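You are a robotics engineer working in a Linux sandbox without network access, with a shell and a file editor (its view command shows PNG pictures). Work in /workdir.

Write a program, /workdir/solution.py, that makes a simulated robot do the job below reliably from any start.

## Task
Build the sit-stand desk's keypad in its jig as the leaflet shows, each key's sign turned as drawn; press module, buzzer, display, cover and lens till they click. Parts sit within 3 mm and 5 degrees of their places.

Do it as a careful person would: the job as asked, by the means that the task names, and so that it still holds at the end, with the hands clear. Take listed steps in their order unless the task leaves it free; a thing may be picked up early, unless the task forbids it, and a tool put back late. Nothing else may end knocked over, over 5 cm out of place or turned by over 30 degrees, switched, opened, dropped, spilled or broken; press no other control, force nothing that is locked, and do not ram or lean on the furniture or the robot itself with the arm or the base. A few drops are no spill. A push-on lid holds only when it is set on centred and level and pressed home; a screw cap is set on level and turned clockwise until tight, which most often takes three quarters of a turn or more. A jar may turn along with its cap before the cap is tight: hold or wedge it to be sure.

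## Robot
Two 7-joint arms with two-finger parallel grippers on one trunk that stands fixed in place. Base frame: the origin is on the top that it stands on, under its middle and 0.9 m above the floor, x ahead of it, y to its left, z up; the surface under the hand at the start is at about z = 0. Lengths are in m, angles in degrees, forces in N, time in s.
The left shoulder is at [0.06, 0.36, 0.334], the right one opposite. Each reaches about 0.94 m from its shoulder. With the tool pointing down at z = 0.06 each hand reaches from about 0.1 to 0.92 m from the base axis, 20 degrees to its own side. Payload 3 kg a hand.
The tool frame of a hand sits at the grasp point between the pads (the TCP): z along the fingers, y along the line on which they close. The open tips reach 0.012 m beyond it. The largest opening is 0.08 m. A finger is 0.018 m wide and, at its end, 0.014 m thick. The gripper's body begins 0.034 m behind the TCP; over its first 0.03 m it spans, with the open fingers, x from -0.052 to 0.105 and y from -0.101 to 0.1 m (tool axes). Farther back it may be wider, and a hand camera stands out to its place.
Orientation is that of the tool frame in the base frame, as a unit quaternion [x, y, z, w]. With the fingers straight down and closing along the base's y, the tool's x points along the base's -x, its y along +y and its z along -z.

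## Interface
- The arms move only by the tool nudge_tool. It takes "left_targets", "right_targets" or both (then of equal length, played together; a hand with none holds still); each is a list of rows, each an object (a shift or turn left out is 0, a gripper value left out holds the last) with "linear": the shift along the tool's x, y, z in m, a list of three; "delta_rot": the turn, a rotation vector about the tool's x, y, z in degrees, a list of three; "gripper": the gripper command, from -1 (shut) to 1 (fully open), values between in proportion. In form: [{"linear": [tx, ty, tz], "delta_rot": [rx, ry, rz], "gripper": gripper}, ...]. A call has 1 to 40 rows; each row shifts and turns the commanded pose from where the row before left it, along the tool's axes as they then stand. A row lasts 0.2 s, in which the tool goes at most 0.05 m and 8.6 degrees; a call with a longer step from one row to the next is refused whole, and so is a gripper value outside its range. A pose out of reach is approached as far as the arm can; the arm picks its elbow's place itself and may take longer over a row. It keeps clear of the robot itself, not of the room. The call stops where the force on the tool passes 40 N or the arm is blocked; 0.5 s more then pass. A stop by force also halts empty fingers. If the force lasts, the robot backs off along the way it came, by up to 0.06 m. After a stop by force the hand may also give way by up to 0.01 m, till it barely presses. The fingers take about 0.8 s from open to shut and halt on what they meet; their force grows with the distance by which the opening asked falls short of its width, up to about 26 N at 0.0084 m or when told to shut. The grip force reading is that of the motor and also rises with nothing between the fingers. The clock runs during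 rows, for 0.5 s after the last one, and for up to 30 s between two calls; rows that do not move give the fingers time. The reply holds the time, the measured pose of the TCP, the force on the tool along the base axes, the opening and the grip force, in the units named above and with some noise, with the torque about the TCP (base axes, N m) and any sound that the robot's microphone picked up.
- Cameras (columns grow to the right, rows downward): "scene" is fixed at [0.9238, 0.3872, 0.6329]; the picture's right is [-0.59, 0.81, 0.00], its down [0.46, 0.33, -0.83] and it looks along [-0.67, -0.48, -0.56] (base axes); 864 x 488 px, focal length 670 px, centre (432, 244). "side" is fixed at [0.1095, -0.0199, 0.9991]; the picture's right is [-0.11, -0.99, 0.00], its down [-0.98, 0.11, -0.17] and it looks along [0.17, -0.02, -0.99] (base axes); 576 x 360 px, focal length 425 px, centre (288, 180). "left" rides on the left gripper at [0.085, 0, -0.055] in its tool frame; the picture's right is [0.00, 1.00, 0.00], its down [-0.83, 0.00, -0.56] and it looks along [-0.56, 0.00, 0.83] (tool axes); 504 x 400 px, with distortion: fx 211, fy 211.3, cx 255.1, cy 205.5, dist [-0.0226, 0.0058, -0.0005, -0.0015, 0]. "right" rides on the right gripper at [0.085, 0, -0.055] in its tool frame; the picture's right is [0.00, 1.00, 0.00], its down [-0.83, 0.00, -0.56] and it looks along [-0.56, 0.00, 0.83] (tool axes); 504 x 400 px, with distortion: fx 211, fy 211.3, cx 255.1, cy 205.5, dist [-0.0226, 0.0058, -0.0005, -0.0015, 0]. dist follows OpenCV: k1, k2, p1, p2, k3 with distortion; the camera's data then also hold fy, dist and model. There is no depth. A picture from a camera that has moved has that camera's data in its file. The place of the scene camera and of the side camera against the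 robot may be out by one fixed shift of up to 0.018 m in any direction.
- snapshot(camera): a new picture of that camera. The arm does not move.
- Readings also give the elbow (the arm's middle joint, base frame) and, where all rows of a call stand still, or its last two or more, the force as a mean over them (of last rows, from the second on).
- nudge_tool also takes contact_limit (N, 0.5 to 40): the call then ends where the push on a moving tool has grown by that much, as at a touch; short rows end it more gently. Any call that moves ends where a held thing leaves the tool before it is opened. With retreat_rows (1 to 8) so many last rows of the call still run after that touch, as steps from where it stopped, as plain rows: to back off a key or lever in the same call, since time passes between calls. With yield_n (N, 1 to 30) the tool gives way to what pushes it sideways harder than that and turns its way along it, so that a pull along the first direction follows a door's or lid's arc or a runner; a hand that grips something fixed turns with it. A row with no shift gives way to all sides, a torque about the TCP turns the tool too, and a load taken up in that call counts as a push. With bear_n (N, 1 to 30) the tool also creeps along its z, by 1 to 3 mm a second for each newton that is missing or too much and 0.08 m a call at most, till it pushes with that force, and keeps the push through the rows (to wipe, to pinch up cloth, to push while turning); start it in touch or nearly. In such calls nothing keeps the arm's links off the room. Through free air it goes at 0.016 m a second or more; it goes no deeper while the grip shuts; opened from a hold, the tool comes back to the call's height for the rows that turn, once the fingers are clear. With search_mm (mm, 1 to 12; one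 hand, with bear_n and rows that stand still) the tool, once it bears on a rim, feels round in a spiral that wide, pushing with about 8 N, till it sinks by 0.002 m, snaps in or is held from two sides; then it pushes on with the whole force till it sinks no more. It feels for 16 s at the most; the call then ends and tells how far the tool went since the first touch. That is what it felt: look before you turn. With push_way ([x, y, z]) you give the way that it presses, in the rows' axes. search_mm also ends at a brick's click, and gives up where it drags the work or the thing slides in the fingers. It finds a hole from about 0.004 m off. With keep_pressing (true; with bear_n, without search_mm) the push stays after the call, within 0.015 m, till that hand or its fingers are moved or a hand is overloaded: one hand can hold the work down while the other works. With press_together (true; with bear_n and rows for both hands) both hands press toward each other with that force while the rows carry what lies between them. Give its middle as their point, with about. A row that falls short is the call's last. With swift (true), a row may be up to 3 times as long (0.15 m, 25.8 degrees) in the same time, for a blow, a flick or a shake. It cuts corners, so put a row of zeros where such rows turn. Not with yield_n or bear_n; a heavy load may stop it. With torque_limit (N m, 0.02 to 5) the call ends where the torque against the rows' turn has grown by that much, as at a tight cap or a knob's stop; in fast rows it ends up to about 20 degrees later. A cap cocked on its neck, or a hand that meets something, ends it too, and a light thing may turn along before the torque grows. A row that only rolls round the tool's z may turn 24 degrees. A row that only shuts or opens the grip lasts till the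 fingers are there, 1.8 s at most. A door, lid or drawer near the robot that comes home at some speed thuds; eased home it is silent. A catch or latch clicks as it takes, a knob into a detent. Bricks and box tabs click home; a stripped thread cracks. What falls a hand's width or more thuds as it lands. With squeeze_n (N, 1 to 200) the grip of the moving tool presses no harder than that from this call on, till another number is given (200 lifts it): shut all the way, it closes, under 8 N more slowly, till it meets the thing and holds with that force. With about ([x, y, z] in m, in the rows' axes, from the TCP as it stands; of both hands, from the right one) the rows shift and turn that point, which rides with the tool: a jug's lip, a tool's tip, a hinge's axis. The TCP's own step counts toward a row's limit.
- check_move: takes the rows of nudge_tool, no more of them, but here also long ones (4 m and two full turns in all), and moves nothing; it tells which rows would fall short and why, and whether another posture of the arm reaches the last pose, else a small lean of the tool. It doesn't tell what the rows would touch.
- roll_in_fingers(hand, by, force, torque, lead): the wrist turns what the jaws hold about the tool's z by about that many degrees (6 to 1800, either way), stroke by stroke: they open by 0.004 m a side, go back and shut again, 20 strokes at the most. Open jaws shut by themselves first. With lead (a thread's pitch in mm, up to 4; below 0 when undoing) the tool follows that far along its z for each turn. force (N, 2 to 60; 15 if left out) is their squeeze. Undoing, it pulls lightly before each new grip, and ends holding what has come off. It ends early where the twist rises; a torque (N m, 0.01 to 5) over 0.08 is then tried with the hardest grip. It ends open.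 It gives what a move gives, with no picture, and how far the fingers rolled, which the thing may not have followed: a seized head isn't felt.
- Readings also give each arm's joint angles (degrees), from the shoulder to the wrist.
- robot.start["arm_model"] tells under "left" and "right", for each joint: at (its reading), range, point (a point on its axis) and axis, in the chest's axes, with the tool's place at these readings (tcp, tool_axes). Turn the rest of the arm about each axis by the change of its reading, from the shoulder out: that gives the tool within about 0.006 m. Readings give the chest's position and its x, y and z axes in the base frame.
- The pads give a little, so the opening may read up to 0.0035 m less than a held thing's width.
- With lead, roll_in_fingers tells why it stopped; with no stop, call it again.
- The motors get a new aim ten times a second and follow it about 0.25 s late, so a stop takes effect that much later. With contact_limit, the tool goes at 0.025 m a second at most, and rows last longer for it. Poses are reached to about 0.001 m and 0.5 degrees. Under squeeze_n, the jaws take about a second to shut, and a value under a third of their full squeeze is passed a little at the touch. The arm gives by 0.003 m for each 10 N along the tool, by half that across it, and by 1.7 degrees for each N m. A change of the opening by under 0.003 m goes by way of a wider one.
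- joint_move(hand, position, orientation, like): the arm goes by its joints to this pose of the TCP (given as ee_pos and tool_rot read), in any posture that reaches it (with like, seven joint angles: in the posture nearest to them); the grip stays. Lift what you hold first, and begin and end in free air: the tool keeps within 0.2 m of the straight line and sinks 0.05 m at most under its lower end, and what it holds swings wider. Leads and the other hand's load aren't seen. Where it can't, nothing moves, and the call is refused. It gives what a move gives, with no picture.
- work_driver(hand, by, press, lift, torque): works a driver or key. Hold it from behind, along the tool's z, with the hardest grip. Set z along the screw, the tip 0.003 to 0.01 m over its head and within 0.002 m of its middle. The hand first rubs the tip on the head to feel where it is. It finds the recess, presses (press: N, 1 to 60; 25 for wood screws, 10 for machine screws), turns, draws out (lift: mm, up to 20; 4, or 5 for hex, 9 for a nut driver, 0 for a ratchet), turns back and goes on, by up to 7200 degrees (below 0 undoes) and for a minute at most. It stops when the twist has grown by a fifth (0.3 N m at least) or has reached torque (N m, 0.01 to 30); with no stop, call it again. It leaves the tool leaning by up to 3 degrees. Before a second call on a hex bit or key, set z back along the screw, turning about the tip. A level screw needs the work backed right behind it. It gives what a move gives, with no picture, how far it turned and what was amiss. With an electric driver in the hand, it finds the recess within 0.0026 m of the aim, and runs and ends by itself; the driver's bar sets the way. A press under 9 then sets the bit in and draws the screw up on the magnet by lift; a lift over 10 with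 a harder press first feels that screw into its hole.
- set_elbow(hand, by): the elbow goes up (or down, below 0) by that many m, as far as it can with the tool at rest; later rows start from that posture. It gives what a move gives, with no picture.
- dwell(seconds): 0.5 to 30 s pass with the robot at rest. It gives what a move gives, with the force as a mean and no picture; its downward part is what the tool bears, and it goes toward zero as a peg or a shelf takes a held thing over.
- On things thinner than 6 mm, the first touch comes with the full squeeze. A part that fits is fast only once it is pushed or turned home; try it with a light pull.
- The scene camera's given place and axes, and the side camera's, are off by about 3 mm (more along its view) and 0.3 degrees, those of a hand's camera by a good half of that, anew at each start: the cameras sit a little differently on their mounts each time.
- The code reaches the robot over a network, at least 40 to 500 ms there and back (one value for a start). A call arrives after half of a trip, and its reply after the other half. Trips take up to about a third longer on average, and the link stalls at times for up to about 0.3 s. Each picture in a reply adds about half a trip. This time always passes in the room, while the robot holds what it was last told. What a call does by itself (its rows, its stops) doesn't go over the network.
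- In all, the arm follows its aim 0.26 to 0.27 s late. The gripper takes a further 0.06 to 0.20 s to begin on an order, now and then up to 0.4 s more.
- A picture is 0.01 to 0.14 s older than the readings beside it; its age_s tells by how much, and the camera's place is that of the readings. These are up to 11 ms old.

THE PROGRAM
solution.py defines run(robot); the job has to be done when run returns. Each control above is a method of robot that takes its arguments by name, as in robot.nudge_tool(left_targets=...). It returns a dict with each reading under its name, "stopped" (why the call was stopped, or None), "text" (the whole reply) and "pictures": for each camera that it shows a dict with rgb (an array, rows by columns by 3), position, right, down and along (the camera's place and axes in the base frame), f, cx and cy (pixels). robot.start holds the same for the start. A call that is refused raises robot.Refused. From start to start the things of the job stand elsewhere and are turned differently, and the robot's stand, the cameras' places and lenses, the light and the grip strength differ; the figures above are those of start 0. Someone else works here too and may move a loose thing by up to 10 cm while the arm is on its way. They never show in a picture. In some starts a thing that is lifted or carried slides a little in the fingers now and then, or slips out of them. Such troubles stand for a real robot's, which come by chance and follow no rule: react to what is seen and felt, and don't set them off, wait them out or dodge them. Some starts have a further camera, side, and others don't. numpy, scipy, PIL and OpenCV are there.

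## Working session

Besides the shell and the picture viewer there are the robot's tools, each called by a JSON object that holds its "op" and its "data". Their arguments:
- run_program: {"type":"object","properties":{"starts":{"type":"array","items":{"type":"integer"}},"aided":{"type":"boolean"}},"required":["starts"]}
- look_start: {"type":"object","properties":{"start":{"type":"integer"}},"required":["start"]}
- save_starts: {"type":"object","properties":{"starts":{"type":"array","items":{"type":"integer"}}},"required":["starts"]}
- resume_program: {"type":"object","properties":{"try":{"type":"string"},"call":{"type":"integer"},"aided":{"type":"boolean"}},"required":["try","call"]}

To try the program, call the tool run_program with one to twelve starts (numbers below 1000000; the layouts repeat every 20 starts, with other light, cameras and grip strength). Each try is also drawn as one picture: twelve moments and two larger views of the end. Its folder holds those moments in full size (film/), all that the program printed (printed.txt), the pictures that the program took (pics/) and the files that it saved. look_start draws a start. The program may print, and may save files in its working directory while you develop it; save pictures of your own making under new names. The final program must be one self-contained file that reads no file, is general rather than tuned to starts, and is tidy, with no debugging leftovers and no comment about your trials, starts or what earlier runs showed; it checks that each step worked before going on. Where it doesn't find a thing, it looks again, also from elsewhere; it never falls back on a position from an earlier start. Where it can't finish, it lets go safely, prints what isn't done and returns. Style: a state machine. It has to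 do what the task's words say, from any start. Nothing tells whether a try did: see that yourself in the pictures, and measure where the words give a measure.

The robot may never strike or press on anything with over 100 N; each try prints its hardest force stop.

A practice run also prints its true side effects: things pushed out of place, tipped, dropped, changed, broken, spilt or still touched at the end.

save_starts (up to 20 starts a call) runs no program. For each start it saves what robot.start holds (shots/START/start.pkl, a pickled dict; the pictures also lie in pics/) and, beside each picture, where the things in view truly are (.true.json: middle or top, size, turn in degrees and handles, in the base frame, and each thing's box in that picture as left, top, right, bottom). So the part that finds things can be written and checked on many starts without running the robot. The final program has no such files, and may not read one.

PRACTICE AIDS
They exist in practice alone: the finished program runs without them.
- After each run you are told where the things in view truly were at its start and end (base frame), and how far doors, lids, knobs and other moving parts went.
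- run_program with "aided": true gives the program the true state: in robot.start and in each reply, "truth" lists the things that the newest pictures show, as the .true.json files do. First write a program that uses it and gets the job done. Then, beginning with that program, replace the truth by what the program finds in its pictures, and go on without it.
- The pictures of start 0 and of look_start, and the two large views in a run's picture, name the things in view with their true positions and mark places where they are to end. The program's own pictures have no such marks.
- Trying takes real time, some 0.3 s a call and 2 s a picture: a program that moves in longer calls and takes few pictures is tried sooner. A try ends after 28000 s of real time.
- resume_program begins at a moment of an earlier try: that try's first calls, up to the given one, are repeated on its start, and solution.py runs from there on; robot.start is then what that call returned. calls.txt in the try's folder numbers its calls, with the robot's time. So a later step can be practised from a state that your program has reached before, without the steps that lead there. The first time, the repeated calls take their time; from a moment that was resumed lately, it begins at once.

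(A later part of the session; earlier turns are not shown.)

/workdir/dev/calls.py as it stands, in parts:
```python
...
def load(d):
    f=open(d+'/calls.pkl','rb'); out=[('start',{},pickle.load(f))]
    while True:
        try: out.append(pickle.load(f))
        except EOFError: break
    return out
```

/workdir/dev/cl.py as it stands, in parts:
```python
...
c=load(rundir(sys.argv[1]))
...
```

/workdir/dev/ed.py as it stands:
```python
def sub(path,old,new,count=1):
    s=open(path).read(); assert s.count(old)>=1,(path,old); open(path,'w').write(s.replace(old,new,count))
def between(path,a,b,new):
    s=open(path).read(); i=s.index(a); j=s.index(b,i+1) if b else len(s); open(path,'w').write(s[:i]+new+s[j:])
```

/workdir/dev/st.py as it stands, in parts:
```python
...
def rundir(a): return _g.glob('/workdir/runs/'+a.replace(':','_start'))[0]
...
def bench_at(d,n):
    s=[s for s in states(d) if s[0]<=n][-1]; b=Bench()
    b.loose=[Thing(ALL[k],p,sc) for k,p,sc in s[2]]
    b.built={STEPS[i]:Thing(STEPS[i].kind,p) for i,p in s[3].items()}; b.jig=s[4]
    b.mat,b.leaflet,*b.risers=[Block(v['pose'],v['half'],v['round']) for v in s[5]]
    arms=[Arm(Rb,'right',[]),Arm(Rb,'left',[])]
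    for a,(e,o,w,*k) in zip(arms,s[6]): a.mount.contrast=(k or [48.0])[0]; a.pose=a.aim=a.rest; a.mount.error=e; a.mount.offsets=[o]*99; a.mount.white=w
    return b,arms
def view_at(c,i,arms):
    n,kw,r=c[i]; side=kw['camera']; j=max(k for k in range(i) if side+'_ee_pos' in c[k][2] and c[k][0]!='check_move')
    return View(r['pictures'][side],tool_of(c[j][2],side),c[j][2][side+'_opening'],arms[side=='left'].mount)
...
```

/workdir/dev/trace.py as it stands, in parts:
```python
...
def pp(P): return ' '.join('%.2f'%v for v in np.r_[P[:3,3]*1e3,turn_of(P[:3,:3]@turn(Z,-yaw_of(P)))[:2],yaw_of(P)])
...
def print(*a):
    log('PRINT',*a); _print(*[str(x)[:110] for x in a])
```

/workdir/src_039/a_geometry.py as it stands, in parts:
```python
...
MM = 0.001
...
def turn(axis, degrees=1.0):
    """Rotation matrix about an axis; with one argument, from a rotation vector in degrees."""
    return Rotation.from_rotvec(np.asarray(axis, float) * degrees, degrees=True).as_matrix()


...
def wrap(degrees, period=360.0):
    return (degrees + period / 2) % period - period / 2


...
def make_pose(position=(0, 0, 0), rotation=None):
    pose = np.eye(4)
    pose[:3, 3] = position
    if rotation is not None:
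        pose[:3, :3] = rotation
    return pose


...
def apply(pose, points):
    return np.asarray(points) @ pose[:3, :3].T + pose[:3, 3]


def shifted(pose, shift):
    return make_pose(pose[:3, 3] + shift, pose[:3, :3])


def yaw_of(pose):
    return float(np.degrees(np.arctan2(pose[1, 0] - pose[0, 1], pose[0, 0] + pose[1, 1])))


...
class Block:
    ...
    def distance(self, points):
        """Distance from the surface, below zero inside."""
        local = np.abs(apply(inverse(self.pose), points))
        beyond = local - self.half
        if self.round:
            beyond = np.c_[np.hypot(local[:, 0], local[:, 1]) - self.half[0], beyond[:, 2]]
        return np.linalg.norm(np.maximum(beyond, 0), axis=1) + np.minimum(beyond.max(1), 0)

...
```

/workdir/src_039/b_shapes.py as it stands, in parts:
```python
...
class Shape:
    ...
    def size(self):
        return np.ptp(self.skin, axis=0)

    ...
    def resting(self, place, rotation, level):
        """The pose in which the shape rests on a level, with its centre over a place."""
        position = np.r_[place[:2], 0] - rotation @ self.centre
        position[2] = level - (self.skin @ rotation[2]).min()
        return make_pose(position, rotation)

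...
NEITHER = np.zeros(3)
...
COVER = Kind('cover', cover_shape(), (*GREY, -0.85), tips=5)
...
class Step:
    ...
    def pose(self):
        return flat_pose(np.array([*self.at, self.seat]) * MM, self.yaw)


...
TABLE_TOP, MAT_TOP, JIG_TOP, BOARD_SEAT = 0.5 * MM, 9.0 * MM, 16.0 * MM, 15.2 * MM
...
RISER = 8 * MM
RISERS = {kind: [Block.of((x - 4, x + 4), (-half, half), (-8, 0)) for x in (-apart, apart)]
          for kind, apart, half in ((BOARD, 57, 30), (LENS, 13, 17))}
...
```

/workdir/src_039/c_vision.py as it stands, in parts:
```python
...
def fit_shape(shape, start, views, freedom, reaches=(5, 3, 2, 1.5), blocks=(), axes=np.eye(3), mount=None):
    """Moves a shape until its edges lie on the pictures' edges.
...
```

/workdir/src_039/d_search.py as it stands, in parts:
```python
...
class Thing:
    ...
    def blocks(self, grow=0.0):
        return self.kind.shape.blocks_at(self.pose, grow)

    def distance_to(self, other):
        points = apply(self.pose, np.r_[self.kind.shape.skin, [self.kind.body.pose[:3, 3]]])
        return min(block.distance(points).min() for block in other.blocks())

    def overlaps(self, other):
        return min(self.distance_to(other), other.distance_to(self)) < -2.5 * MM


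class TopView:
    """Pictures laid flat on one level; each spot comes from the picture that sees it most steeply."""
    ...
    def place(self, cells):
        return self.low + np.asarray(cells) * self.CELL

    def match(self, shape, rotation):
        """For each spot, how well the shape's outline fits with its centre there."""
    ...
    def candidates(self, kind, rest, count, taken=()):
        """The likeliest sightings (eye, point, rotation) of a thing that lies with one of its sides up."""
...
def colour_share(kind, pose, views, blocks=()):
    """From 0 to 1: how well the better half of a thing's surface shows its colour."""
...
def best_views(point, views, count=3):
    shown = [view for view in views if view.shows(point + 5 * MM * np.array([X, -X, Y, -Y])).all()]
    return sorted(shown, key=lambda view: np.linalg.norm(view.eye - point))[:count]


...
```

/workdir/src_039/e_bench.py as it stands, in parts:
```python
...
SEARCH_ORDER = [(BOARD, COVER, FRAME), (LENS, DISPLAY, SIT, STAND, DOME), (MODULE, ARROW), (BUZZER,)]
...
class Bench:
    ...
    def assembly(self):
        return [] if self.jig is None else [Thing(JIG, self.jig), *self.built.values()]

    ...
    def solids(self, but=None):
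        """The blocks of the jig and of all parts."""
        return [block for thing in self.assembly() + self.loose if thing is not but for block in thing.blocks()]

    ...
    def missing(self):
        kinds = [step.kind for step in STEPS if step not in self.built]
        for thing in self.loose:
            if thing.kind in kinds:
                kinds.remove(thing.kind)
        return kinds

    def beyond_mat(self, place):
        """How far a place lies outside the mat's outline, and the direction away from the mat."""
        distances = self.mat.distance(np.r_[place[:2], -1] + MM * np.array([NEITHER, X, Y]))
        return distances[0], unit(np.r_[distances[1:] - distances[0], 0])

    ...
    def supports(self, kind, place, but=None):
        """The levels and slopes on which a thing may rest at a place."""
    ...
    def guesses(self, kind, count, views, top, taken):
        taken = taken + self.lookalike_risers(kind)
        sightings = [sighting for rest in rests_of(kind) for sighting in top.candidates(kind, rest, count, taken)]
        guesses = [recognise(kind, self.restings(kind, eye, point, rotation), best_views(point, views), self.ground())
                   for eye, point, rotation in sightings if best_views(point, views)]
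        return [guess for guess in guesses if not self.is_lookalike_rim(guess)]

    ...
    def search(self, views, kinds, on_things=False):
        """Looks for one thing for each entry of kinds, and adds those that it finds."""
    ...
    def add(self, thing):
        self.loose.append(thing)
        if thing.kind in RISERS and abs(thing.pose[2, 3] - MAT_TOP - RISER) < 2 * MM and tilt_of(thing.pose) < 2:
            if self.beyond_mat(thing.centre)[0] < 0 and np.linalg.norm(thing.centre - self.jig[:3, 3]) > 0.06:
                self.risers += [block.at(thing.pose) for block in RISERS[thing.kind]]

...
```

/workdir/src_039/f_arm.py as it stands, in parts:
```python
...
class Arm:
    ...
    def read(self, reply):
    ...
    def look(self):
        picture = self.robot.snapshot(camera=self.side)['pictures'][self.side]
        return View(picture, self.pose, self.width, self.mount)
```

```bash
cd /workdir; cat dev/cl.py | head -30; cat dev/q2.py; cat > /tmp/t2.py <<'E'
exec(open('/workdir/dev/look.py').read().split("if __name__")[0])
d=rundir('039:77'); c=load(d); b,arms=bench_at(d,960)
idx=[i for i in range(960,1045) if c[i][0]=='snapshot']; V=[view_at(c,i,arms) for i in idx]
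for i in (idx[0],idx[1]): print([t for t in c[i][2].get('truth') or [] if 'cover' in t['name']])
p=np.array([.231,-.057,.031]); W=[V[0],V[1]]+best_views(p,V[2:],2)
ims=[cv2.resize(v.rgb.astype(np.uint8)[...,::-1],None,fx=1.3,fy=1.3) for v in W]
cv2.imwrite('v/m.png',np.vstack([np.hstack(ims[:2]),np.hstack(ims[2:])]))
E
python3 /tmp/t2.py
```

```text
# prints calls: python3 dev/cl.py 018:26 213 218
exec(open('/workdir/dev/st.py').read())
c=load(rundir(sys.argv[1]))
for i in range(int(sys.argv[2]),int(sys.argv[3])+1):
    n,kw,r=c[i]; side='left' if 'left_targets' in kw or kw.get('hand')=='left' else 'right'
    if n=='snapshot': print(i,'snap',kw['camera']); continue
    rows=kw.get(side+'_targets',[]); o={k:v for k,v in kw.items() if 'targets' not in k}
    if n=='check_move': print(i,'check',len(rows),r['text'][:150]); continue
    print(i,n[:5],side[0],len(rows),o or '','g%.2f'%rows[0]['gripper'] if rows and 'gripper' in rows[0] else '','t%.1f'%r['clock'],pp(tool_of(r,side)@make_pose(rotation=DOWN)),'F',r[side+'_force'],'M',r[side+'_moment'],'o%.1f'%(r[side+'_opening']*1e3),r[side+'_finger_force'],[round(x) for x in r[side+'_joint angles']],(r.get('stopped') or '')[:50],r.get('heard') or '')
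# plans offline: python3 dev/q2.py 020:37,172,module[,index]
exec(open('/workdir/dev/st.py').read())
def desc(p):
    g=grip_of(p.thing,p.grasp); a=p.arm
    c=apply(inverse(p.grasp)@p.thing.pose,p.thing.kind.body.pose[:3,3])*1e3
    yaw,lean,_=a.wrist(p.grasp); pitch=lean@turn(Z,yaw)@Y
    return '%s %s%s %s c%.1f r%.1f e%.1f cr%.1f yaw%.0f p%.0f o%.0f at%s bite%.1f lay%s'%(a.side[0],p.thing.kind.name[:8],np.round(p.thing.centre[:2]*1e3),'direct' if p.seat is not None else 'bar' if p.bar else 'shift',p.cost,p.risk,a.effort(p.grasp),a.crowding(p.grasp,p.opening),yaw,pitch,p.opening*1e3,np.round(c,1),bite_in(p.thing.kind,g)*1e3,np.round(best_pitch(g)))
if __name__=='__main__':
  for arg in sys.argv[1:]:
    a,n,name,*idx=arg.split(','); b,arms=bench_at(rundir(a),int(n)); pl=Planner(b,arms)
    things=[t for t in b.loose if name in t.kind.name]
    if idx: things=[things[int(i)] for i in idx]
    step=next(s for s in STEPS if s.kind is things[0].kind and s not in b.built)
    print(arg,[np.round(t.centre*1e3) for t in things]); t=time.time(); k=0
    for i,P in enumerate(pl.plans(step,things)):
        L=list(itertools.islice(P,2))
        for p in L: print('   ',i,'%.0fs'%(time.time()-t),desc(p))
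        if L and L[0].seat is None:
            p=L[0]; t1=time.time(); b.loose.remove(p.thing); g=grip_of(p.thing,p.grasp); T=next(pl.layings(p.arm,p.thing,g,width_in(p.thing.kind,g)),None); b.loose.append(p.thing)
            print('        laying',T is not None and pp(T@make_pose(rotation=DOWN)),'%.1fs'%(time.time()-t1))
        k+=bool(L)
        if k>=2 or L and i==0: break
    print('    total %.0fs'%(time.time()-t))
[{'name': 'keypad cover', 'centre': [0.231, -0.057, 0.031], 'size': [0.21, 0.058, 0.014], 'yaw': -89.0, 'tilt': 18, 'foot_top_z': [0.014, 0.048]}]
[{'name': 'keypad cover', 'centre': [0.231, -0.057, 0.031], 'size': [0.21, 0.058, 0.014], 'yaw': -89.0, 'tilt': 18, 'foot_top_z': [0.014, 0.048]}]
```

View /workdir/v/m.png

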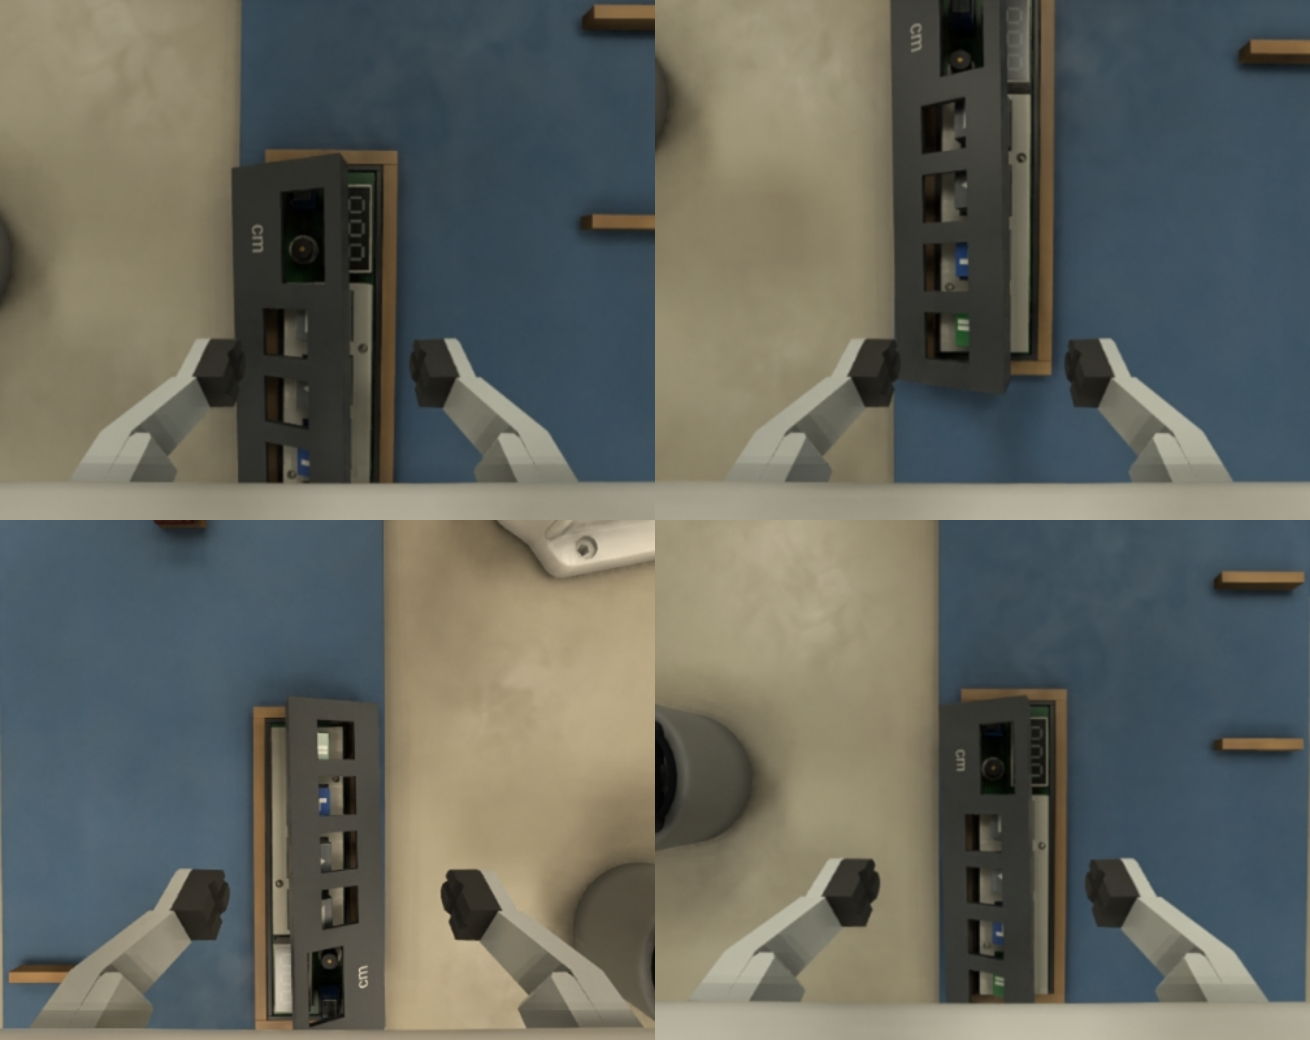

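```bash
cd /workdir; python3 dev/cl.py 039:87 252 261 | cut -c1-230; cat > /tmp/t3.py <<'E'
exec(open('/workdir/dev/look.py').read().split("if __name__")[0])
for a,lo,hi in (('039:87',232,295),('039:75',200,300),('039:95',190,260)):
    d=rundir(a); c=load(d); last=None; print(a)
    for i in range(lo,hi):
        for t in c[i][2].get('truth') or []:
            if 'height display' in t['name']:
                s=(t['centre'],t['yaw'],t['tilt'],t['foot_top_z'])
                if s!=last: print('  ',i,s); last=s
E
python3 /tmp/t3.py; sed -n 91,125p runs/039_start75/log.txt | cut -c1-180; sed -n 90,125p runs/039_start95/log.txt | cut -c1-180
```

```text
252 check 4 every row is in reach
253 nudge l 1   t321.7 346.10 380.10 54.20 -2.72 8.09 -70.31 F [0.4, 0.3, 0.7] M [0.01, 0.01, 0.01] o60.0 0.1 [-91, -36, 106, 163, 72, 41, -124]  
254 nudge l 7 {'contact_limit': 4}  t323.9 342.80 379.80 26.00 -2.90 8.64 -70.31 F [-0.2, 0.1, 0.0] M [-0.03, 0.0, -0.02] o60.0 0.1 [-99, -38, 116, 161, 79, 40, -129]  
255 nudge l 1   t324.8 341.60 378.50 28.00 -2.81 8.16 -70.41 F [1.3, -0.7, 0.3] M [0.01, 0.01, 0.03] o60.0 0.0 [-98, -38, 115, 161, 80, 40, -129]  
256 nudge l 1   t325.8 341.70 378.50 27.80 -2.81 8.16 -70.41 F [0.1, -0.3, -0.3] M [-0.01, 0.02, -0.01] o60.0 0.1 [-98, -38, 115, 161, 80, 40, -129]  
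257 nudge l 4 {'contact_limit': 4}  t327.3 341.10 377.50 20.20 -2.82 8.16 -70.31 F [0.0, -0.2, 0.0] M [0.0, 0.03, -0.02] o60.0 0.1 [-100, -39, 118, 161, 82, 40, -130]  
258 nudge l 1 {'squeeze_n': 6} g-1.00 t333.1 341.30 378.30 21.50 -2.77 8.42 -70.47 F [1.4, 2.4, 4.0] M [-0.02, 0.02, -0.07] o7.1 3.6 [-100, -39, 117, 161, 81, 40, -130]  
259 nudge l 2 {'squeeze_n': 200} g-1.00 t334.7 341.20 377.70 22.10 -2.67 8.35 -70.47 F [-0.6, -0.4, 6.0] M [0.05, -0.02, -0.01] o0.1 22.0 [-99, -39, 117, 161, 81, 40, -130]  
260 nudge l 3  g0.50 t336.1 341.10 377.50 22.40 -2.77 8.41 -70.41 F [-0.2, -0.2, -0.2] M [-0.02, 0.0, -0.02] o21.6 0.1 [-99, -39, 117, 161, 80, 40, -129] stopped in row 1 (left hand): the force on the too 
261 nudge l 4   t337.7 346.30 379.10 58.10 -2.77 8.42 -70.47 F [-0.2, 0.4, -0.8] M [0.01, 0.0, -0.03] o1.2 0.0 [-90, -35, 104, 163, 70, 42, -123]  
039:87
   232 ([0.339, 0.378, 0.009], 19.0, 10, [0.0, 0.018])
   258 ([0.319, 0.378, 0.005], 17.0, 0, [0.0, 0.01])
   259 ([0.317, 0.378, 0.006], 17.0, 2, [0.0, 0.012])
   260 ([0.317, 0.379, 0.005], 17.0, 0, [0.0, 0.01])
   261 ([0.316, 0.378, 0.005], 17.0, 0, [0.0, 0.01])
   283 ([0.316, 0.379, 0.005], 17.0, 0, [0.0, 0.01])
039:75
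   200 ([0.263, 0.325, 0.005], -11.0, 0, [0.0, 0.01])
   243 ([0.215, 0.36, 0.005], -12.0, 0, [0.0, 0.01])
   281 ([0.215, 0.36, 0.005], -11.0, 0, [0.0, 0.01])
   283 ([0.214, 0.361, 0.017], -11.0, 0, [0.012, 0.022])
   286 ([0.339, 0.162, 0.025], -119.0, 0, [0.019, 0.03])
   287 ([0.34, 0.162, 0.018], -119.0, 0, [0.013, 0.023])
   288 ([0.341, 0.161, 0.013], -119.0, 0, [0.008, 0.018])
039:95
   190 ([0.263, 0.325, 0.005], -11.0, 0, [0.0, 0.01])
NEXT_STEP #229 t=269.3 cpu=60 right buzzer
CHOOSE_GRASP #229 t=269.3 cpu=60 right display
   [231 check] right hand would fall short: row 9, 11 (row 9: the arm would meet the robot's body; short by 0.015 m and 1.0 degrees; no clear pos
   plan right display direct cost 1.6 open 60 grasp 263.44 325.79 15.96 0.00 -0.00 77.00
INSPECT #232 t=269.3 cpu=60 right display
   measure display 263.08 325.66 0.49 0.00 -0.00 168.84 0.71 moved 0.4 2
CHOOSE_GRASP #240 t=278.4 cpu=60 right display
   plan right display direct cost -0.0 open 60 grasp 263.08 325.66 15.99 0.00 -0.00 78.84
PICK #241 t=278.4 cpu=60 right display
   feel True  {'limit': 4, 'step': 0.004} 264.00 325.70 23.60 0.05 -0.25 77.18 [0.2, 0.1, -0.3]
   settle [0.0, -0.3, -0.5] 0.9
   feel True  {'limit': 4} 263.60 326.00 15.60 -0.02 -0.16 77.98 [1.3, 0.0, -0.5]
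   closed 0.0
PRINT display: the fingers did not close on it
RECOVER #249 t=292.6 cpu=61 right display
   [250 nudge] right hand out of reach, approached as far as the arm can: row 4 (row 4: the arm would meet the robot's body; short by 0.006 m and 0.0 degrees)
CHOOSE_GRASP #250 t=294.0 cpu=61 right display
   [252 check] right hand would fall short: row 2, 3, 4, 5, 6, 7, 8, 9, 10, 11, 12, 13, 14, 15, 16, 17, 18, 19, 20, 21, 22, 23, 24, 25, 26, 28 (r
   plan right display direct cost 2.5 open 60 grasp 263.08 325.66 15.99 0.00 -0.00 -101.16
INSPECT #253 t=294.0 cpu=61 right display
   [254 check] right hand would fall short: row 2, 3, 4, 5, 6, 7, 8, 9, 10, 11, 12, 13, 14, 15, 16, 17, 18, 19, 20, 21, 22, 23, 24, 25, 26, 27, 2
   [256 check] right hand would fall short: row 2 (row 2: the arm would meet the robot's body; short by 0.001 m and 4.0 degrees; another posture 
   measure display 214.66 360.11 0.20 -0.83 0.96 168.58 0.82 moved 59.4 2
CHOOSE_GRASP #262 t=305.6 cpu=61 right display
   [264 check] right hand would fall short: row 3, 4, 5, 6, 7, 8, 9, 10, 11, 12, 13, 14, 15 (row 3: the arm would meet the robot's body; short by
   plan right display shift cost 2.0 open 38 grasp 215.27 360.26 15.26 1.00 10.00 168.50
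INSPECT #265 t=311.8 cpu=62 right display
   [268 check] right hand would fall short: row 3, 4, 5, 6, 7, 8, 9, 10, 11, 12, 13, 14, 15 (row 3: the arm would meet the robot's body; short by
   measure display 215.55 360.37 0.54 -0.00 -0.00 168.62 0.77 moved 1.0 2
CHOOSE_GRASP #274 t=320.8 cpu=62 right display
   plan right display shift cost 0.3 open 38 grasp 216.05 360.27 15.61 1.97 9.80 168.62
PICK #275 t=320.8 cpu=63 right display
   feel True  {'limit': 4, 'step': 0.004} 216.50 360.80 23.30 1.90 10.08 168.93 [0.2, -0.4, 0.2]
   settle [-0.2, 0.0, -0.3] 0.1
   feel True  {'limit': 4} 216.40 360.10 15.50 2.02 9.83 168.59 [0.8, 0.3, 0.1]
NEXT_STEP #228 t=245.8 cpu=58 right buzzer
CHOOSE_GRASP #228 t=245.8 cpu=58 right display
   [230 check] right hand would fall short: row 9 (row 9: the arm would meet the robot's body; short by 0.019 m and 2.0 degrees; no clear posture
   plan right display direct cost 1.6 open 60 grasp 262.84 325.27 16.24 0.00 -0.00 78.14
INSPECT #231 t=245.8 cpu=58 right display
   [237 check] right hand would fall short: row 3, 4 (row 3: the arm would meet the robot's body; short by 0.013 m and 0.0 degrees; no clear post
   measure display 262.86 325.36 0.72 0.00 -0.00 168.40 0.63 moved 0.1 2
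CHOOSE_GRASP #240 t=254.4 cpu=58 right display
   [241 check] right hand would fall short: row 4 (row 4: the arm would meet the robot's body; short by 0.032 m and 0.0 degrees; no clear posture
   plan right display direct cost -0.1 open 60 grasp 262.86 325.36 16.22 0.00 -0.00 78.40
PICK #242 t=254.4 cpu=58 right display
   feel True  {'limit': 4, 'step': 0.004} 263.90 323.40 26.40 -0.07 0.09 78.80 [0.1, -0.5, 0.5]
   settle [1.0, -1.8, 1.3] 0.4
   feel True  {'limit': 4} 264.00 323.80 19.50 -0.07 0.09 78.72 [0.1, -0.9, -0.4]
   settle [1.0, -1.6, 3.3] 0.3
   settle [1.1, -1.6, 3.3] 0.3
   settle [1.1, -1.6, 3.3] 0.3
   settle [1.1, -1.6, 3.3] 0.3
PRINT display: the fingers did not get all the way down
RECOVER #251 t=265.2 cpu=58 right display
   [252 nudge] right hand out of reach, approached as far as the arm can: row 1 (row 1: the arm would meet the robot's body; short by 0.006 m and 0.0 degrees)
CHOOSE_GRASP #252 t=266.1 cpu=58 right display
   [254 check] right hand would fall short: row 2, 3, 4, 5, 6, 7, 8, 9, 10, 11, 12, 13, 14, 15, 16, 17, 18, 19, 20, 21, 22, 23, 24, 25, 26 (row 2
   plan right display direct cost 2.5 open 60 grasp 262.86 325.36 16.22 0.00 -0.00 -101.60
INSPECT #255 t=266.1 cpu=58 right display
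   [256 check] right hand would fall short: row 2, 3, 4, 5, 6, 7, 8, 9, 10, 11, 12, 13, 14, 15, 16, 17, 18, 19, 20, 21, 22, 23, 24, 25, 26, 27, 2
   [258 check] right hand would fall short: row 1, 2, 3, 4, 5, 6, 7, 8, 9, 10, 11, 12, 13, 14, 15, 16, 17, 18, 19, 20, 21, 22, 23, 24, 25, 26, 27
   [259 check] right hand would fall short: row 1 (row 1: the arm would meet the robot's body; short by 0.035 m and 0.0 degrees; another posture 
   [260 check] right hand would fall short: row 1 (row 1: the arm would meet the robot's body; short by 0.035 m and 0.0 degrees; another posture 
   [261 check] right hand would fall short: row 1 (row 1: the arm would meet the robot's body; short by 0.035 m and 0.0 degrees; another posture 
   [262 check] right hand would fall short: row 1, 2, 3, 4, 5, 6, 7, 8, 9, 10, 11, 12, 13, 14, 15, 16, 17, 18, 19, 20, 21, 22, 23, 24, 25, 26, 27
   [263 check] right hand would fall short: row 1, 2 (row 1: the arm would meet the robot's body; short by 0.033 m and 0.0 degrees; another postu
   [264 check] right hand would fall short: row 2, 3, 4, 5, 6, 7, 8, 9, 10, 11, 12, 13, 14, 15, 16, 17, 18, 19, 20, 21, 22, 23, 24, 25, 26, 27, 2
   [266 check] right hand would fall short: row 1, 2, 3, 4, 5, 6, 7, 8, 9, 10, 11, 12, 13, 14, 15, 16, 17, 18, 19, 20, 21, 22, 23, 24, 25, 26, 27
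   [267 check] right hand would fall short: row 1 (row 1: the arm would meet the robot's body; short by 0.035 m and 0.0 degrees; another posture 
   [268 check] right hand would fall short: row 1 (row 1: the arm would meet the robot's body; short by 0.035 m and 0.0 degrees; another posture 
```

```bash
cd /workdir; sed -n 108,1030p runs/039_start95/log.txt | grep -v 'check\]' | cut -c1-200 | awk 'NR<14 || NR>52' | head -60; python3 dev/cl.py 039:95 251 256 | cut -c1-250; sed -n 218,420p runs/039_start81/log.txt | grep -v 'check\]' | cut -c1-170 | grep -v -E 'feel|settle|CHOOSE'
```

```text
PRINT display: the fingers did not get all the way down
RECOVER #251 t=265.2 cpu=58 right display
   [252 nudge] right hand out of reach, approached as far as the arm can: row 1 (row 1: the arm would meet the robot's body; short by 0.006 m and 0.0 degrees)
CHOOSE_GRASP #252 t=266.1 cpu=58 right display
   plan right display direct cost 2.5 open 60 grasp 262.86 325.36 16.22 0.00 -0.00 -101.60
INSPECT #255 t=266.1 cpu=58 right display
CHOOSE_GRASP #329 t=266.1 cpu=61 right display
   plan right display direct cost 3.7 open 60 grasp 262.26 322.42 16.22 0.00 -0.00 -101.60
INSPECT #332 t=266.1 cpu=61 right display
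CHOOSE_GRASP #406 t=266.1 cpu=64 right display
   plan right display direct cost 3.7 open 60 grasp 263.46 328.30 16.22 0.00 -0.00 -101.60
INSPECT #409 t=266.1 cpu=64 right display
CHOOSE_GRASP #483 t=266.1 cpu=67 right display
   plan right display shift cost 2.3 open 60 grasp 262.72 324.66 16.96 9.80 -2.01 -101.60
INSPECT #1114 t=376.3 cpu=110 right display
CHOOSE_GRASP #1176 t=376.3 cpu=112 right display
   [1188 set_e] right hand out of reach, approached as far as the arm can: row 1
   unwound right 263.50 323.70 22.80 -0.16 0.02 78.23 [26.0, 98.0, 86.0, 78.0, -97.0, 84.0, 26.0] -> 379.90 -149.50 300.20 -0.34 -0.00 0.23 [16.0, -28.0, 17.0, 151.0, 9.0, 57.0, 26.0]
   plan left display shift cost 2.3 open 38 grasp 264.71 324.98 16.18 6.03 29.39 -11.60
INSPECT #1193 t=416.5 cpu=115 left display
   measure display 263.08 325.52 0.95 0.00 -0.00 168.83 0.91 moved 0.4 2
CHOOSE_GRASP #1201 t=422.9 cpu=115 left display
   plan left display shift cost -0.1 open 38 grasp 264.92 325.15 16.41 5.81 29.43 -11.17
PICK #1202 t=422.9 cpu=117 left display
   feel True  {'limit': 4, 'step': 0.004} 267.50 323.40 24.90 5.63 29.37 -11.04 [0.1, 0.5, 0.3]
   settle [0.3, -0.1, 0.7] 0.4
   feel True  {'limit': 4} 264.80 325.10 15.90 5.88 29.35 -11.53 [0.0, -0.4, 0.2]
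   closed 23.1
   feel True  {'limit': 8, 'step': 0.004} 264.90 325.00 28.60 5.88 29.35 -11.53 [-0.3, -0.3, 0.2]
LAY_DOWN #1210 t=435.0 cpu=117 left display
   feel True   340.30 157.60 31.40 25.57 14.71 -59.81 [0.1, 0.7, 0.1]
   feel False  {'step': 0.001} 340.20 156.50 24.10 25.63 14.80 -59.81 [0.7, -0.9, 1.8]
CHOOSE_GRASP #1217 t=444.7 cpu=117 left display
   plan left display direct cost 0.9 open 60 grasp 339.30 158.05 24.64 -0.25 -0.24 -149.84
INSPECT #1219 t=444.7 cpu=117 left display
   measure display 339.32 158.49 8.86 -0.00 0.00 120.62 0.85 moved 0.6 2
CHOOSE_GRASP #1227 t=453.9 cpu=118 left display
   plan left display direct cost -0.7 open 60 grasp 339.32 158.49 24.36 -0.00 0.00 -149.38
PICK #1228 t=453.9 cpu=118 left display
   feel True  {'limit': 4, 'step': 0.004} 339.50 159.80 31.50 0.08 0.14 -149.73 [0.4, 0.8, -0.4]
   settle [-0.3, 0.2, 0.1] 0.3
   feel True  {'limit': 4} 339.10 158.60 24.80 0.08 0.14 -149.15 [-0.1, -0.4, 0.1]
   closed 45.1
   feel True  {'limit': 8, 'step': 0.004} 339.60 158.90 36.70 0.08 0.14 -149.15 [-1.3, -0.8, 0.8]
CARRY #1236 t=464.3 cpu=118 left display
   inhand [-0.2, 0.1, 0.1] [-0.0, 1.2, 0.0] 0.66 108
   inhand [-0.4, 0.0, -0.0] [-0.0, -0.5, 0.0] 0.72 108
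   guide circuit board -0.97 1.11 -0.89 -0.00 -0.00 0.12
INSERT #1239 t=466.7 cpu=118 left display
   settle [-0.3, -0.2, 0.3] 0.5
   [1244 nudge] heard: snap
   feel False   0.27 -0.40 0.86 0.08 -0.34 0.10 [-0.1, -0.6, -0.9]
CHECK #1246 t=474.2 cpu=118 left display
   guide circuit board -0.13 1.45 -0.98 -0.00 0.00 -0.11
   placed display 0.27 -0.48 0.08 -0.53 -0.46 -0.06 0.82 2
NEXT_STEP #1251 t=476.3 cpu=118 left display
CHOOSE_GRASP #1251 t=476.3 cpu=118 left key dome
   plan left key dome direct cost 0.2 open 30 grasp 293.45 102.03 24.11 -0.00 -0.00 -150.00
INSPECT #1253 t=476.3 cpu=119 left key dome
   measure key dome 293.02 101.79 9.10 -0.00 0.00 -0.00 0.84 moved 0.5 2
251 nudge r 1   t265.2 264.00 323.80 19.50 -0.07 0.09 78.72 F [0.4, 0.2, 0.8] M [0.02, 0.02, 0.02] o60.3 0.1 [26, 98, 84, 78, -97, 83, 26]  
252 nudge r 4   t266.1 263.00 323.90 22.90 -0.16 0.02 78.23 F [-0.1, 0.7, 0.3] M [0.02, -0.01, -0.03] o60.3 0.0 [26, 98, 85, 78, -96, 83, 27]  
253 check 17 every row is in reach
254 check 28 right hand would fall short: row 2, 3, 4, 5, 6, 7, 8, 9, 10, 11, 12, 13, 14, 15, 16, 17, 18, 19, 20, 21, 22, 23, 24, 25, 26 (row 2: the arm would meet
255 check 36 every row is in reach
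256 check 31 right hand would fall short: row 2, 3, 4, 5, 6, 7, 8, 9, 10, 11, 12, 13, 14, 15, 16, 17, 18, 19, 20, 21, 22, 23, 24, 25, 26, 27, 28, 29 (row 2: the ar
NEXT_STEP #555 t=658.5 cpu=82 right key dome
REVIEW #555 t=658.5 cpu=82 right key frame
   guide circuit board -1.09 -0.35 -1.09 0.01 0.02 -0.17
   placed key dome -0.10 0.03 -0.05 1.31 2.08 -0.00 0.69 2
   guide circuit board -1.11 -0.35 -1.12 0.01 0.02 -0.17
   placed key dome -0.45 -0.39 -0.37 0.52 1.42 0.00 0.64 2
   guide circuit board -1.13 -0.35 -1.14 0.01 0.03 -0.17
   placed key dome -0.26 -0.71 -0.40 -2.52 0.45 -0.00 0.68 2
   guide circuit board -1.14 -0.35 -1.16 0.01 0.03 -0.17
   placed key dome 0.76 -0.87 -0.35 -2.22 -0.56 -0.00 0.69 2
   plan right key frame direct cost 2.5 open 60 grasp 259.37 360.70 24.73 0.00 0.00 -173.70
INSPECT #569 t=666.2 cpu=82 right key frame
   measure key frame 244.71 359.16 9.06 0.00 -0.00 6.16 0.83 moved 0.3 2
   plan right key frame direct cost 0.6 open 60 grasp 259.62 360.77 24.56 0.00 -0.00 -173.84
PICK #577 t=676.6 cpu=83 right key frame
   closed 45.2
CARRY #585 t=689.6 cpu=83 right key frame
   [587 nudge] stopped in row 7 (right hand): the held thing left the tool; the commanded pose is now the measured one
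PRINT key frame: stopped in row 7 (right hand): the held thing left the tool; the commanded pose is now the measured one
RECOVER #587 t=692.0 cpu=83 right key frame
SEARCH #590 t=696.6 cpu=83 right key frame
SEARCH #594 t=696.6 cpu=83 right key frame
   found key frame 255.83 361.35 8.73 -15.75 0.13 4.28 0.94
   plan right key frame shift cost 4.6 open 62 grasp 285.75 365.11 22.28 0.00 0.00 -175.53
INSPECT #691 t=796.8 cpu=92 right key frame
   measure key frame 256.26 361.66 8.91 -15.54 -0.12 4.07 0.86 moved 0.6 1
   plan right key frame shift cost 1.9 open 61 grasp 286.17 365.27 22.47 0.00 0.00 -175.80
PICK #700 t=818.1 cpu=94 right key frame
   closed 26.2
PRINT key frame: the fingers did not close on it
RECOVER #709 t=835.4 cpu=94 right key frame
   plan right key frame shift cost 2.9 open 58 grasp 271.21 364.17 26.97 0.00 0.00 -175.80
INSPECT #713 t=836.8 cpu=96 right key frame
   measure key frame 256.78 371.34 6.88 -10.96 0.02 5.87 0.83 moved 9.9 1
   plan right key frame shift cost 3.5 open 61 grasp 286.62 375.46 22.03 0.00 0.00 -174.02
INSPECT #727 t=842.4 cpu=98 right key frame
   measure key frame 256.78 371.27 6.65 -11.23 -0.05 5.88 0.91 moved 0.2 1
   plan right key frame shift cost 2.0 open 61 grasp 286.61 375.42 21.80 0.00 0.00 -174.02
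PICK #733 t=850.0 cpu=101 right key frame
   closed 46.8
LAY_DOWN #742 t=867.0 cpu=101 right key frame
   [827 nudge] right hand out of reach, approached as far as the arm can: row 2 (row 2: the arm would meet the other arm; short by 0.026 m and 0.0 degrees)
   [830 set_e] right hand out of reach, approached as far as the arm can: row 1
PRINT The right arm keeps its posture: it found no way there; nothing moved
   unwound right 288.80 375.20 34.20 -0.14 0.45 -174.27 [41.0, 86.0, 68.0, 56.0, -74.0, 74.0, -91.0] -> 377.90 -150.30 301.60 -0.12 0.11 -174.04 [-122.0, 30.0, 156.0, 151
   plan right key frame direct cost 0.4 open 60 grasp 355.02 60.11 29.01 -0.63 0.00 89.84
INSPECT #838 t=915.1 cpu=104 right key frame
   measure key frame 356.43 60.30 8.99 0.00 0.00 90.30 0.82 moved 4.8 2
   plan right key frame direct cost -1.4 open 60 grasp 356.43 60.30 24.49 0.00 0.00 90.30
PICK #846 t=926.3 cpu=104 right key frame
   closed 45.7
CARRY #857 t=943.0 cpu=104 right key frame
   inhand [-0.2, 0.1, 0.1] [0.0, 0.1, 0.0] 0.85 265
   inhand [-0.3, 0.1, 0.2] [0.0, 0.0, 0.0] 0.85 265
   guide circuit board -1.14 -0.35 -1.16 0.01 0.03 -0.17
INSERT #860 t=945.4 cpu=104 right key frame
   bear None 3  0.44 0.66 0.69 -0.00 0.00 -0.01 [0.0, -0.4, 0.3]
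```

```bash
cd /workdir; cat > /tmp/t4.py <<'E'
exec(open('/workdir/dev/look.py').read().split("if __name__")[0])
d=rundir('039:77'); c=load(d); b,arms=bench_at(d,960)
idx=[i for i in range(960,1045) if c[i][0]=='snapshot']; V=[view_at(c,i,arms) for i in idx]
for name,W in (('around',V[:2]),('scan',V[2:])):
    top=TopView(W,17*MM); taken=[b.leaflet]+[bl for t in b.assembly()+b.loose if t.kind.small for bl in t.blocks(-2*MM)]
    for tk in (taken,[b.leaflet]):
        print(name,[(np.round(p*1e3),round(yaw_of(R))) for e,p,R in top.candidates(COVER,np.eye(3),3,tk)])
    t=time.time()
    for g in b.guesses(COVER,2,W,top,taken): print('   ',pp(g.pose),'%.2f %.2f'%(g.score,g.tint),[(o.kind.name,round(min(g.distance_to(o),o.distance_to(g))*1e3,1)) for o in b.assembly() if g.overlaps(o)])
    print(time.time()-t)
    P=make_pose((0,0,0),turn(Y,-18)@turn(Z,-89)); P=shifted(P,np.array([.231,-.057,.032])-apply(P,COVER.shape.centre))
    f=fit_shape(COVER.shape,P,best_views(apply(P,COVER.shape.centre),W),(2,2,1.5,6,6,6),(3,2,1.5)); g=Thing(COVER,f.pose)
    print('  true',pp(f.pose),f.score,colour_share(COVER,f.pose,W),[(o.kind.name,round(min(g.distance_to(o),o.distance_to(g))*1e3,1)) for o in b.assembly() if g.overlaps(o)])
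E
python3 /tmp/t4.py
```

```text
around [(array([250., -49.,  17.]), -89), (array([ 252., -117.,   17.]), 92), (array([188.,  23.,  17.]), 8)]
around [(array([250., -51.,  17.]), -89), (array([188.,  23.,  17.]), 8)]
    255.31 -47.08 15.76 0.00 0.00 -89.83 0.37 0.79 [('jig', np.float64(-6.2)), ('radio module', np.float64(-6.6)), ('buzzer', np.float64(-6.4)), ('display', np.float64(-6.0)), ('key dome', np.float64(-6.4)), ('key dome', np.float64(-6.4)), ('key dome', np.float64(-6.4)), ('key dome', np.float64(-6.4)), ('key frame', np.float64(-6.4)), ('arrow key', np.float64(-6.5)), ('arrow key', np.float64(-6.5)), ('sit key', np.float64(-6.5)), ('stand key', np.float64(-6.5))]
    247.09 -110.29 16.97 -0.00 -0.00 91.93 0.33 0.86 [('jig', np.float64(-6.7)), ('key dome', np.float64(-6.7)), ('key dome', np.float64(-6.7)), ('key dome', np.float64(-6.7)), ('key dome', np.float64(-6.7)), ('key frame', np.float64(-5.2)), ('arrow key', np.float64(-6.4)), ('arrow key', np.float64(-6.4)), ('sit key', np.float64(-6.4)), ('stand key', np.float64(-6.4))]
2.8611536026000977
  true 232.94 -56.64 25.20 1.18 -18.22 -88.50 0.6958199651192556 0.9450318544155746 [('key frame', np.float64(-5.6)), ('arrow key', np.float64(-6.8)), ('arrow key', np.float64(-6.8)), ('sit key', np.float64(-6.8)), ('stand key', np.float64(-6.8))]
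scan [(array([250., -49.,  17.]), -91), (array([ 248., -117.,   17.]), 92), (array([226.,  54.,  17.]), -89)]
scan [(array([250., -49.,  17.]), -91), (array([ 248., -117.,   17.]), 92), (array([226.,  54.,  17.]), -89)]
    247.49 -51.93 16.03 -0.00 -0.00 -89.86 0.38 0.87 [('jig', np.float64(-6.0)), ('radio module', np.float64(-6.4)), ('buzzer', np.float64(-6.7)), ('display', np.float64(-5.8)), ('key dome', np.float64(-6.2)), ('key dome', np.float64(-6.2)), ('key dome', np.float64(-6.2)), ('key dome', np.float64(-6.2)), ('key frame', np.float64(-6.1)), ('arrow key', np.float64(-6.4)), ('arrow key', np.float64(-6.4)), ('sit key', np.float64(-6.4)), ('stand key', np.float64(-6.4))]
    247.57 -109.34 16.54 3.33 -0.15 90.91 0.34 0.87 [('jig', np.float64(-6.1)), ('key dome', np.float64(-5.4)), ('key dome', np.float64(-6.8)), ('key dome', np.float64(-6.8)), ('key dome', np.float64(-6.8)), ('key frame', np.float64(-6.8)), ('arrow key', np.float64(-6.8)), ('arrow key', np.float64(-6.8)), ('sit key', np.float64(-6.8)), ('stand key', np.float64(-6.8))]
6.24152684211731
  true 233.20 -56.08 25.44 1.35 -17.74 -88.82 0.7038920629845046 0.9516042369373966 [('key frame', np.float64(-5.7)), ('arrow key', np.float64(-6.8)), ('arrow key', np.float64(-6.8)), ('sit key', np.float64(-6.8)), ('stand key', np.float64(-6.8))]
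```

```bash
cd /workdir; cat > /tmp/t4.py <<'E'
exec(open('/workdir/dev/look.py').read().split("if __name__")[0])
d=rundir('039:77'); c=load(d); b,arms=bench_at(d,960)
idx=[i for i in range(960,1045) if c[i][0]=='snapshot']; V=[view_at(c,i,arms) for i in idx]
ims=[]
for name,W in (('around',V[:2]),('scan',V[2:])):
  for lev in (17,25,32,39,46):
    top=TopView(W,lev*MM,np.array([.25,-.05]),0.15)
    for roll in (0,18,-18):
        yaws=np.arange(0,360,1.9); M=np.array([top.match(COVER.shape,turn(Z,y)@turn(X,roll)) for y in yaws]); s=M.max(0)
        pk=np.argwhere((s==cv2.dilate(s,np.ones((5,5))))); pk=sorted(pk,key=lambda c:-s[tuple(c)])[:4]
        print(name,lev,roll,' | '.join('%d %d y%d %.2f'%(*top.place(p[::-1])*1e3,wrap(yaws[M[:,p[0],p[1]].argmax()]),s[tuple(p)]) for p in pk))
    ims.append(np.clip(top.rgb*200,0,255).astype(np.uint8)[::-1,:,::-1])
cv2.imwrite('v/m.png',cv2.resize(np.vstack([np.hstack(ims[:5]),np.hstack(ims[5:])]),None,fx=1.4,fy=1.4))
E
python3 /tmp/t4.py
```

```text
around 17 0 251 -50 y-90 0.42 | 226 -59 y-88 0.34 | 226 -50 y-88 0.32 | 251 -75 y-90 0.31
around 17 18 253 -50 y-88 0.46 | 253 -75 y-88 0.35 | 304 -50 y91 0.33 | 254 -89 y-90 0.33
around 17 -18 250 -50 y-90 0.41 | 253 -69 y91 0.34 | 262 -42 y91 0.33 | 253 -77 y91 0.32
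around 25 0 227 -57 y-88 0.39 | 250 -50 y-88 0.35 | 250 -45 y-90 0.35 | 244 -45 y91 0.34
around 25 18 254 -45 y-90 0.46 | 254 -65 y-90 0.39 | 247 -47 y-90 0.38 | 230 -57 y-88 0.38
around 25 -18 247 -45 y91 0.39 | 254 -45 y89 0.36 | 247 -53 y91 0.35 | 226 -59 y-88 0.34
around 32 0 229 -57 y-88 0.41 | 254 -51 y-90 0.38 | 254 -47 y-90 0.38 | 247 -53 y-90 0.35
around 32 18 230 -57 y-88 0.45 | 254 -51 y-90 0.41 | 247 -53 y-90 0.39 | 254 -68 y-90 0.34
around 32 -18 227 -57 y-88 0.40 | 247 -45 y91 0.40 | 247 -54 y91 0.39 | 247 -68 y91 0.36
around 39 0 230 -55 y-88 0.40 | 247 -51 y-90 0.39 | 247 -55 y-90 0.38 | 254 -51 y-90 0.36
around 39 18 232 -55 y-88 0.44 | 256 -51 y-90 0.40 | 250 -51 y-90 0.40 | 250 -55 y-90 0.38
around 39 -18 229 -55 y-88 0.39 | 247 -44 y91 0.36 | 247 -51 y93 0.36 | 236 -55 y-80 0.34
around 46 0 247 -54 y-90 0.35 | 233 -55 y-90 0.33 | 241 -54 y-94 0.32 | 254 -54 y-90 0.29
around 46 18 250 -54 y-90 0.45 | 242 -55 y-95 0.37 | 250 -72 y-90 0.35 | 236 -57 y-84 0.34
around 46 -18 250 -54 y91 0.36 | 244 -54 y91 0.35 | 244 -45 y91 0.33 | 248 -68 y93 0.33
scan 17 0 250 -48 y-90 0.40 | 251 -59 y-90 0.35 | 229 -57 y-88 0.33 | 229 -51 y-88 0.30
scan 17 18 256 -48 y-90 0.49 | 256 -57 y-90 0.46 | 256 -75 y-90 0.35 | 238 -51 y-82 0.32
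scan 17 -18 251 -48 y-90 0.42 | 251 -57 y-90 0.38 | 256 -59 y91 0.35 | 256 -42 y91 0.35
scan 25 0 229 -57 y-88 0.40 | 248 -47 y-90 0.39 | 256 -47 y-90 0.38 | 256 -57 y-90 0.34
scan 25 18 254 -47 y-90 0.45 | 248 -47 y-90 0.43 | 248 -51 y-90 0.42 | 254 -57 y-90 0.40
scan 25 -18 248 -47 y89 0.38 | 229 -57 y-90 0.37 | 248 -41 y89 0.36 | 247 -62 y91 0.35
scan 32 0 230 -55 y-88 0.48 | 247 -53 y-90 0.41 | 247 -45 y-90 0.40 | 254 -45 y-90 0.38
scan 32 18 232 -55 y-88 0.46 | 251 -45 y-90 0.42 | 256 -45 y-90 0.42 | 254 -53 y-88 0.41
scan 32 -18 227 -57 y-88 0.45 | 247 -45 y89 0.39 | 247 -54 y89 0.37 | 247 -39 y89 0.37
scan 39 0 230 -55 y-88 0.55 | 247 -55 y-90 0.41 | 230 -114 y89 0.38 | 247 -44 y-90 0.38
scan 39 18 232 -55 y-88 0.51 | 250 -55 y-90 0.45 | 250 -44 y-90 0.45 | 250 -50 y-90 0.44
scan 39 -18 229 -55 y-88 0.52 | 247 -44 y91 0.38 | 248 -55 y91 0.37 | 256 -44 y89 0.36
scan 46 0 229 -55 y-88 0.49 | 238 -55 y-94 0.36 | 247 -55 y-88 0.36 | 247 -51 y-88 0.35
scan 46 18 232 -55 y-88 0.47 | 248 -55 y-90 0.47 | 248 -51 y-90 0.46 | 248 -42 y-90 0.44
scan 46 -18 227 -55 y-88 0.49 | 248 -57 y91 0.38 | 248 -42 y91 0.38 | 248 -68 y91 0.38
```

```bash
cd /workdir; python3 - <<'E'
exec(open('dev/ed.py').read())
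p='src/e_bench.py'
between(p,"    def supports(self","    def lookalike_risers",'''    def supports(self, kind, place, rotation, but=None):
        """The levels and slopes on which a thing may rest at a place."""
        radius = np.linalg.norm(kind.shape.size[:2]) / 2 + 6 * MM
        beyond, outward = self.beyond_mat(place)
        found = []
        if beyond < radius:
            found += [(MAT_TOP, NEITHER)] + [(MAT_TOP + RISER, NEITHER)] * (kind in RISERS)
        if beyond > -radius:
            found.append((TABLE_TOP, NEITHER))
        if abs(beyond) < radius:
            found += [(TABLE_TOP, np.cross(Z, outward) * slope) for slope in ((12, 24) if kind.small else (4, 10, 17))]
        footprint = apply(kind.shape.resting(place, rotation, 0), kind.shape.skin)[::5] * [1, 1, 0]
        tops = sorted({round(block.pose[2, 3] + block.half[2], 3) for block in self.solids(but) + self.risers
                       if block.distance(footprint + block.pose[2, 3] * Z).min() < 2 * MM})
        found += [(top, NEITHER) for top in tops]
        if tops:
            along, across = rotation[:, :2].T
            leans = [18 * X, 18 * Y] if kind.small else [9 * along, 18 * along, 28 * along, 5 * across]
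            found += [(level, sign * lean) for level in (found[0][0], *tops[:2]) for lean in leans for sign in (1, -1)]
        return found

    def restings(self, kind, eye, point, rotation, but=None):
        """The poses in which a thing may rest whose top is seen from an eye toward a point."""
        poses = []
        for level, slope in self.supports(kind, point, rotation, but):
            leaning = turn(slope) @ rotation
            top = 2 * apply(kind.shape.resting(point, leaning, level), kind.shape.centre)[2] - level
            if not kind.small:
                top = (top + level + kind.shape.size[2]) / 2
            place = eye + (point - eye) * (eye[2] - top) / (eye[2] - point[2])
            poses.append(kind.shape.resting(place, leaning, level))
        return poses

''')
between(p,"    def search(self","    def add(self",'''    def search(self, views):
        """Looks for the missing parts: first where nothing else lies, and then on top of other things."""
        for level, on_things in ((17 * MM, False), (24 * MM, True), (37 * MM, True)):
            top = TopView(views, level)
            for group in SEARCH_ORDER:
                covered = [thing for thing in self.things() if not on_things]
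                taken = [self.leaflet] + [block for thing in covered for block in thing.blocks()]
                wanted = Counter(kind for kind in self.missing() if kind in group)
                guesses = [guess for kind, count in wanted.items()
                           for guess in self.guesses(kind, count + 1 + 2 * kind.small, views, top, taken)]
                for guess in sorted(guesses, key=lambda guess: -guess.score):
                    if guess.kind in self.missing() and self.is_credible(guess, on_things):
                        self.add(guess)

''')
E
grep -n "bench.search\|supports(" src/*.py
```

```text
src/e_bench.py:158:    def supports(self, kind, place, rotation, but=None):
src/e_bench.py:182:        for level, slope in self.supports(kind, point, rotation, but):
src/e_bench.py:243:                                 for level, slope in self.supports(kind, centre, thing) if not slope.any()]
src/h_job.py:251:        bench.search(views, bench.missing())
src/h_job.py:300:                bench.search(views, bench.missing(), on_things)
```

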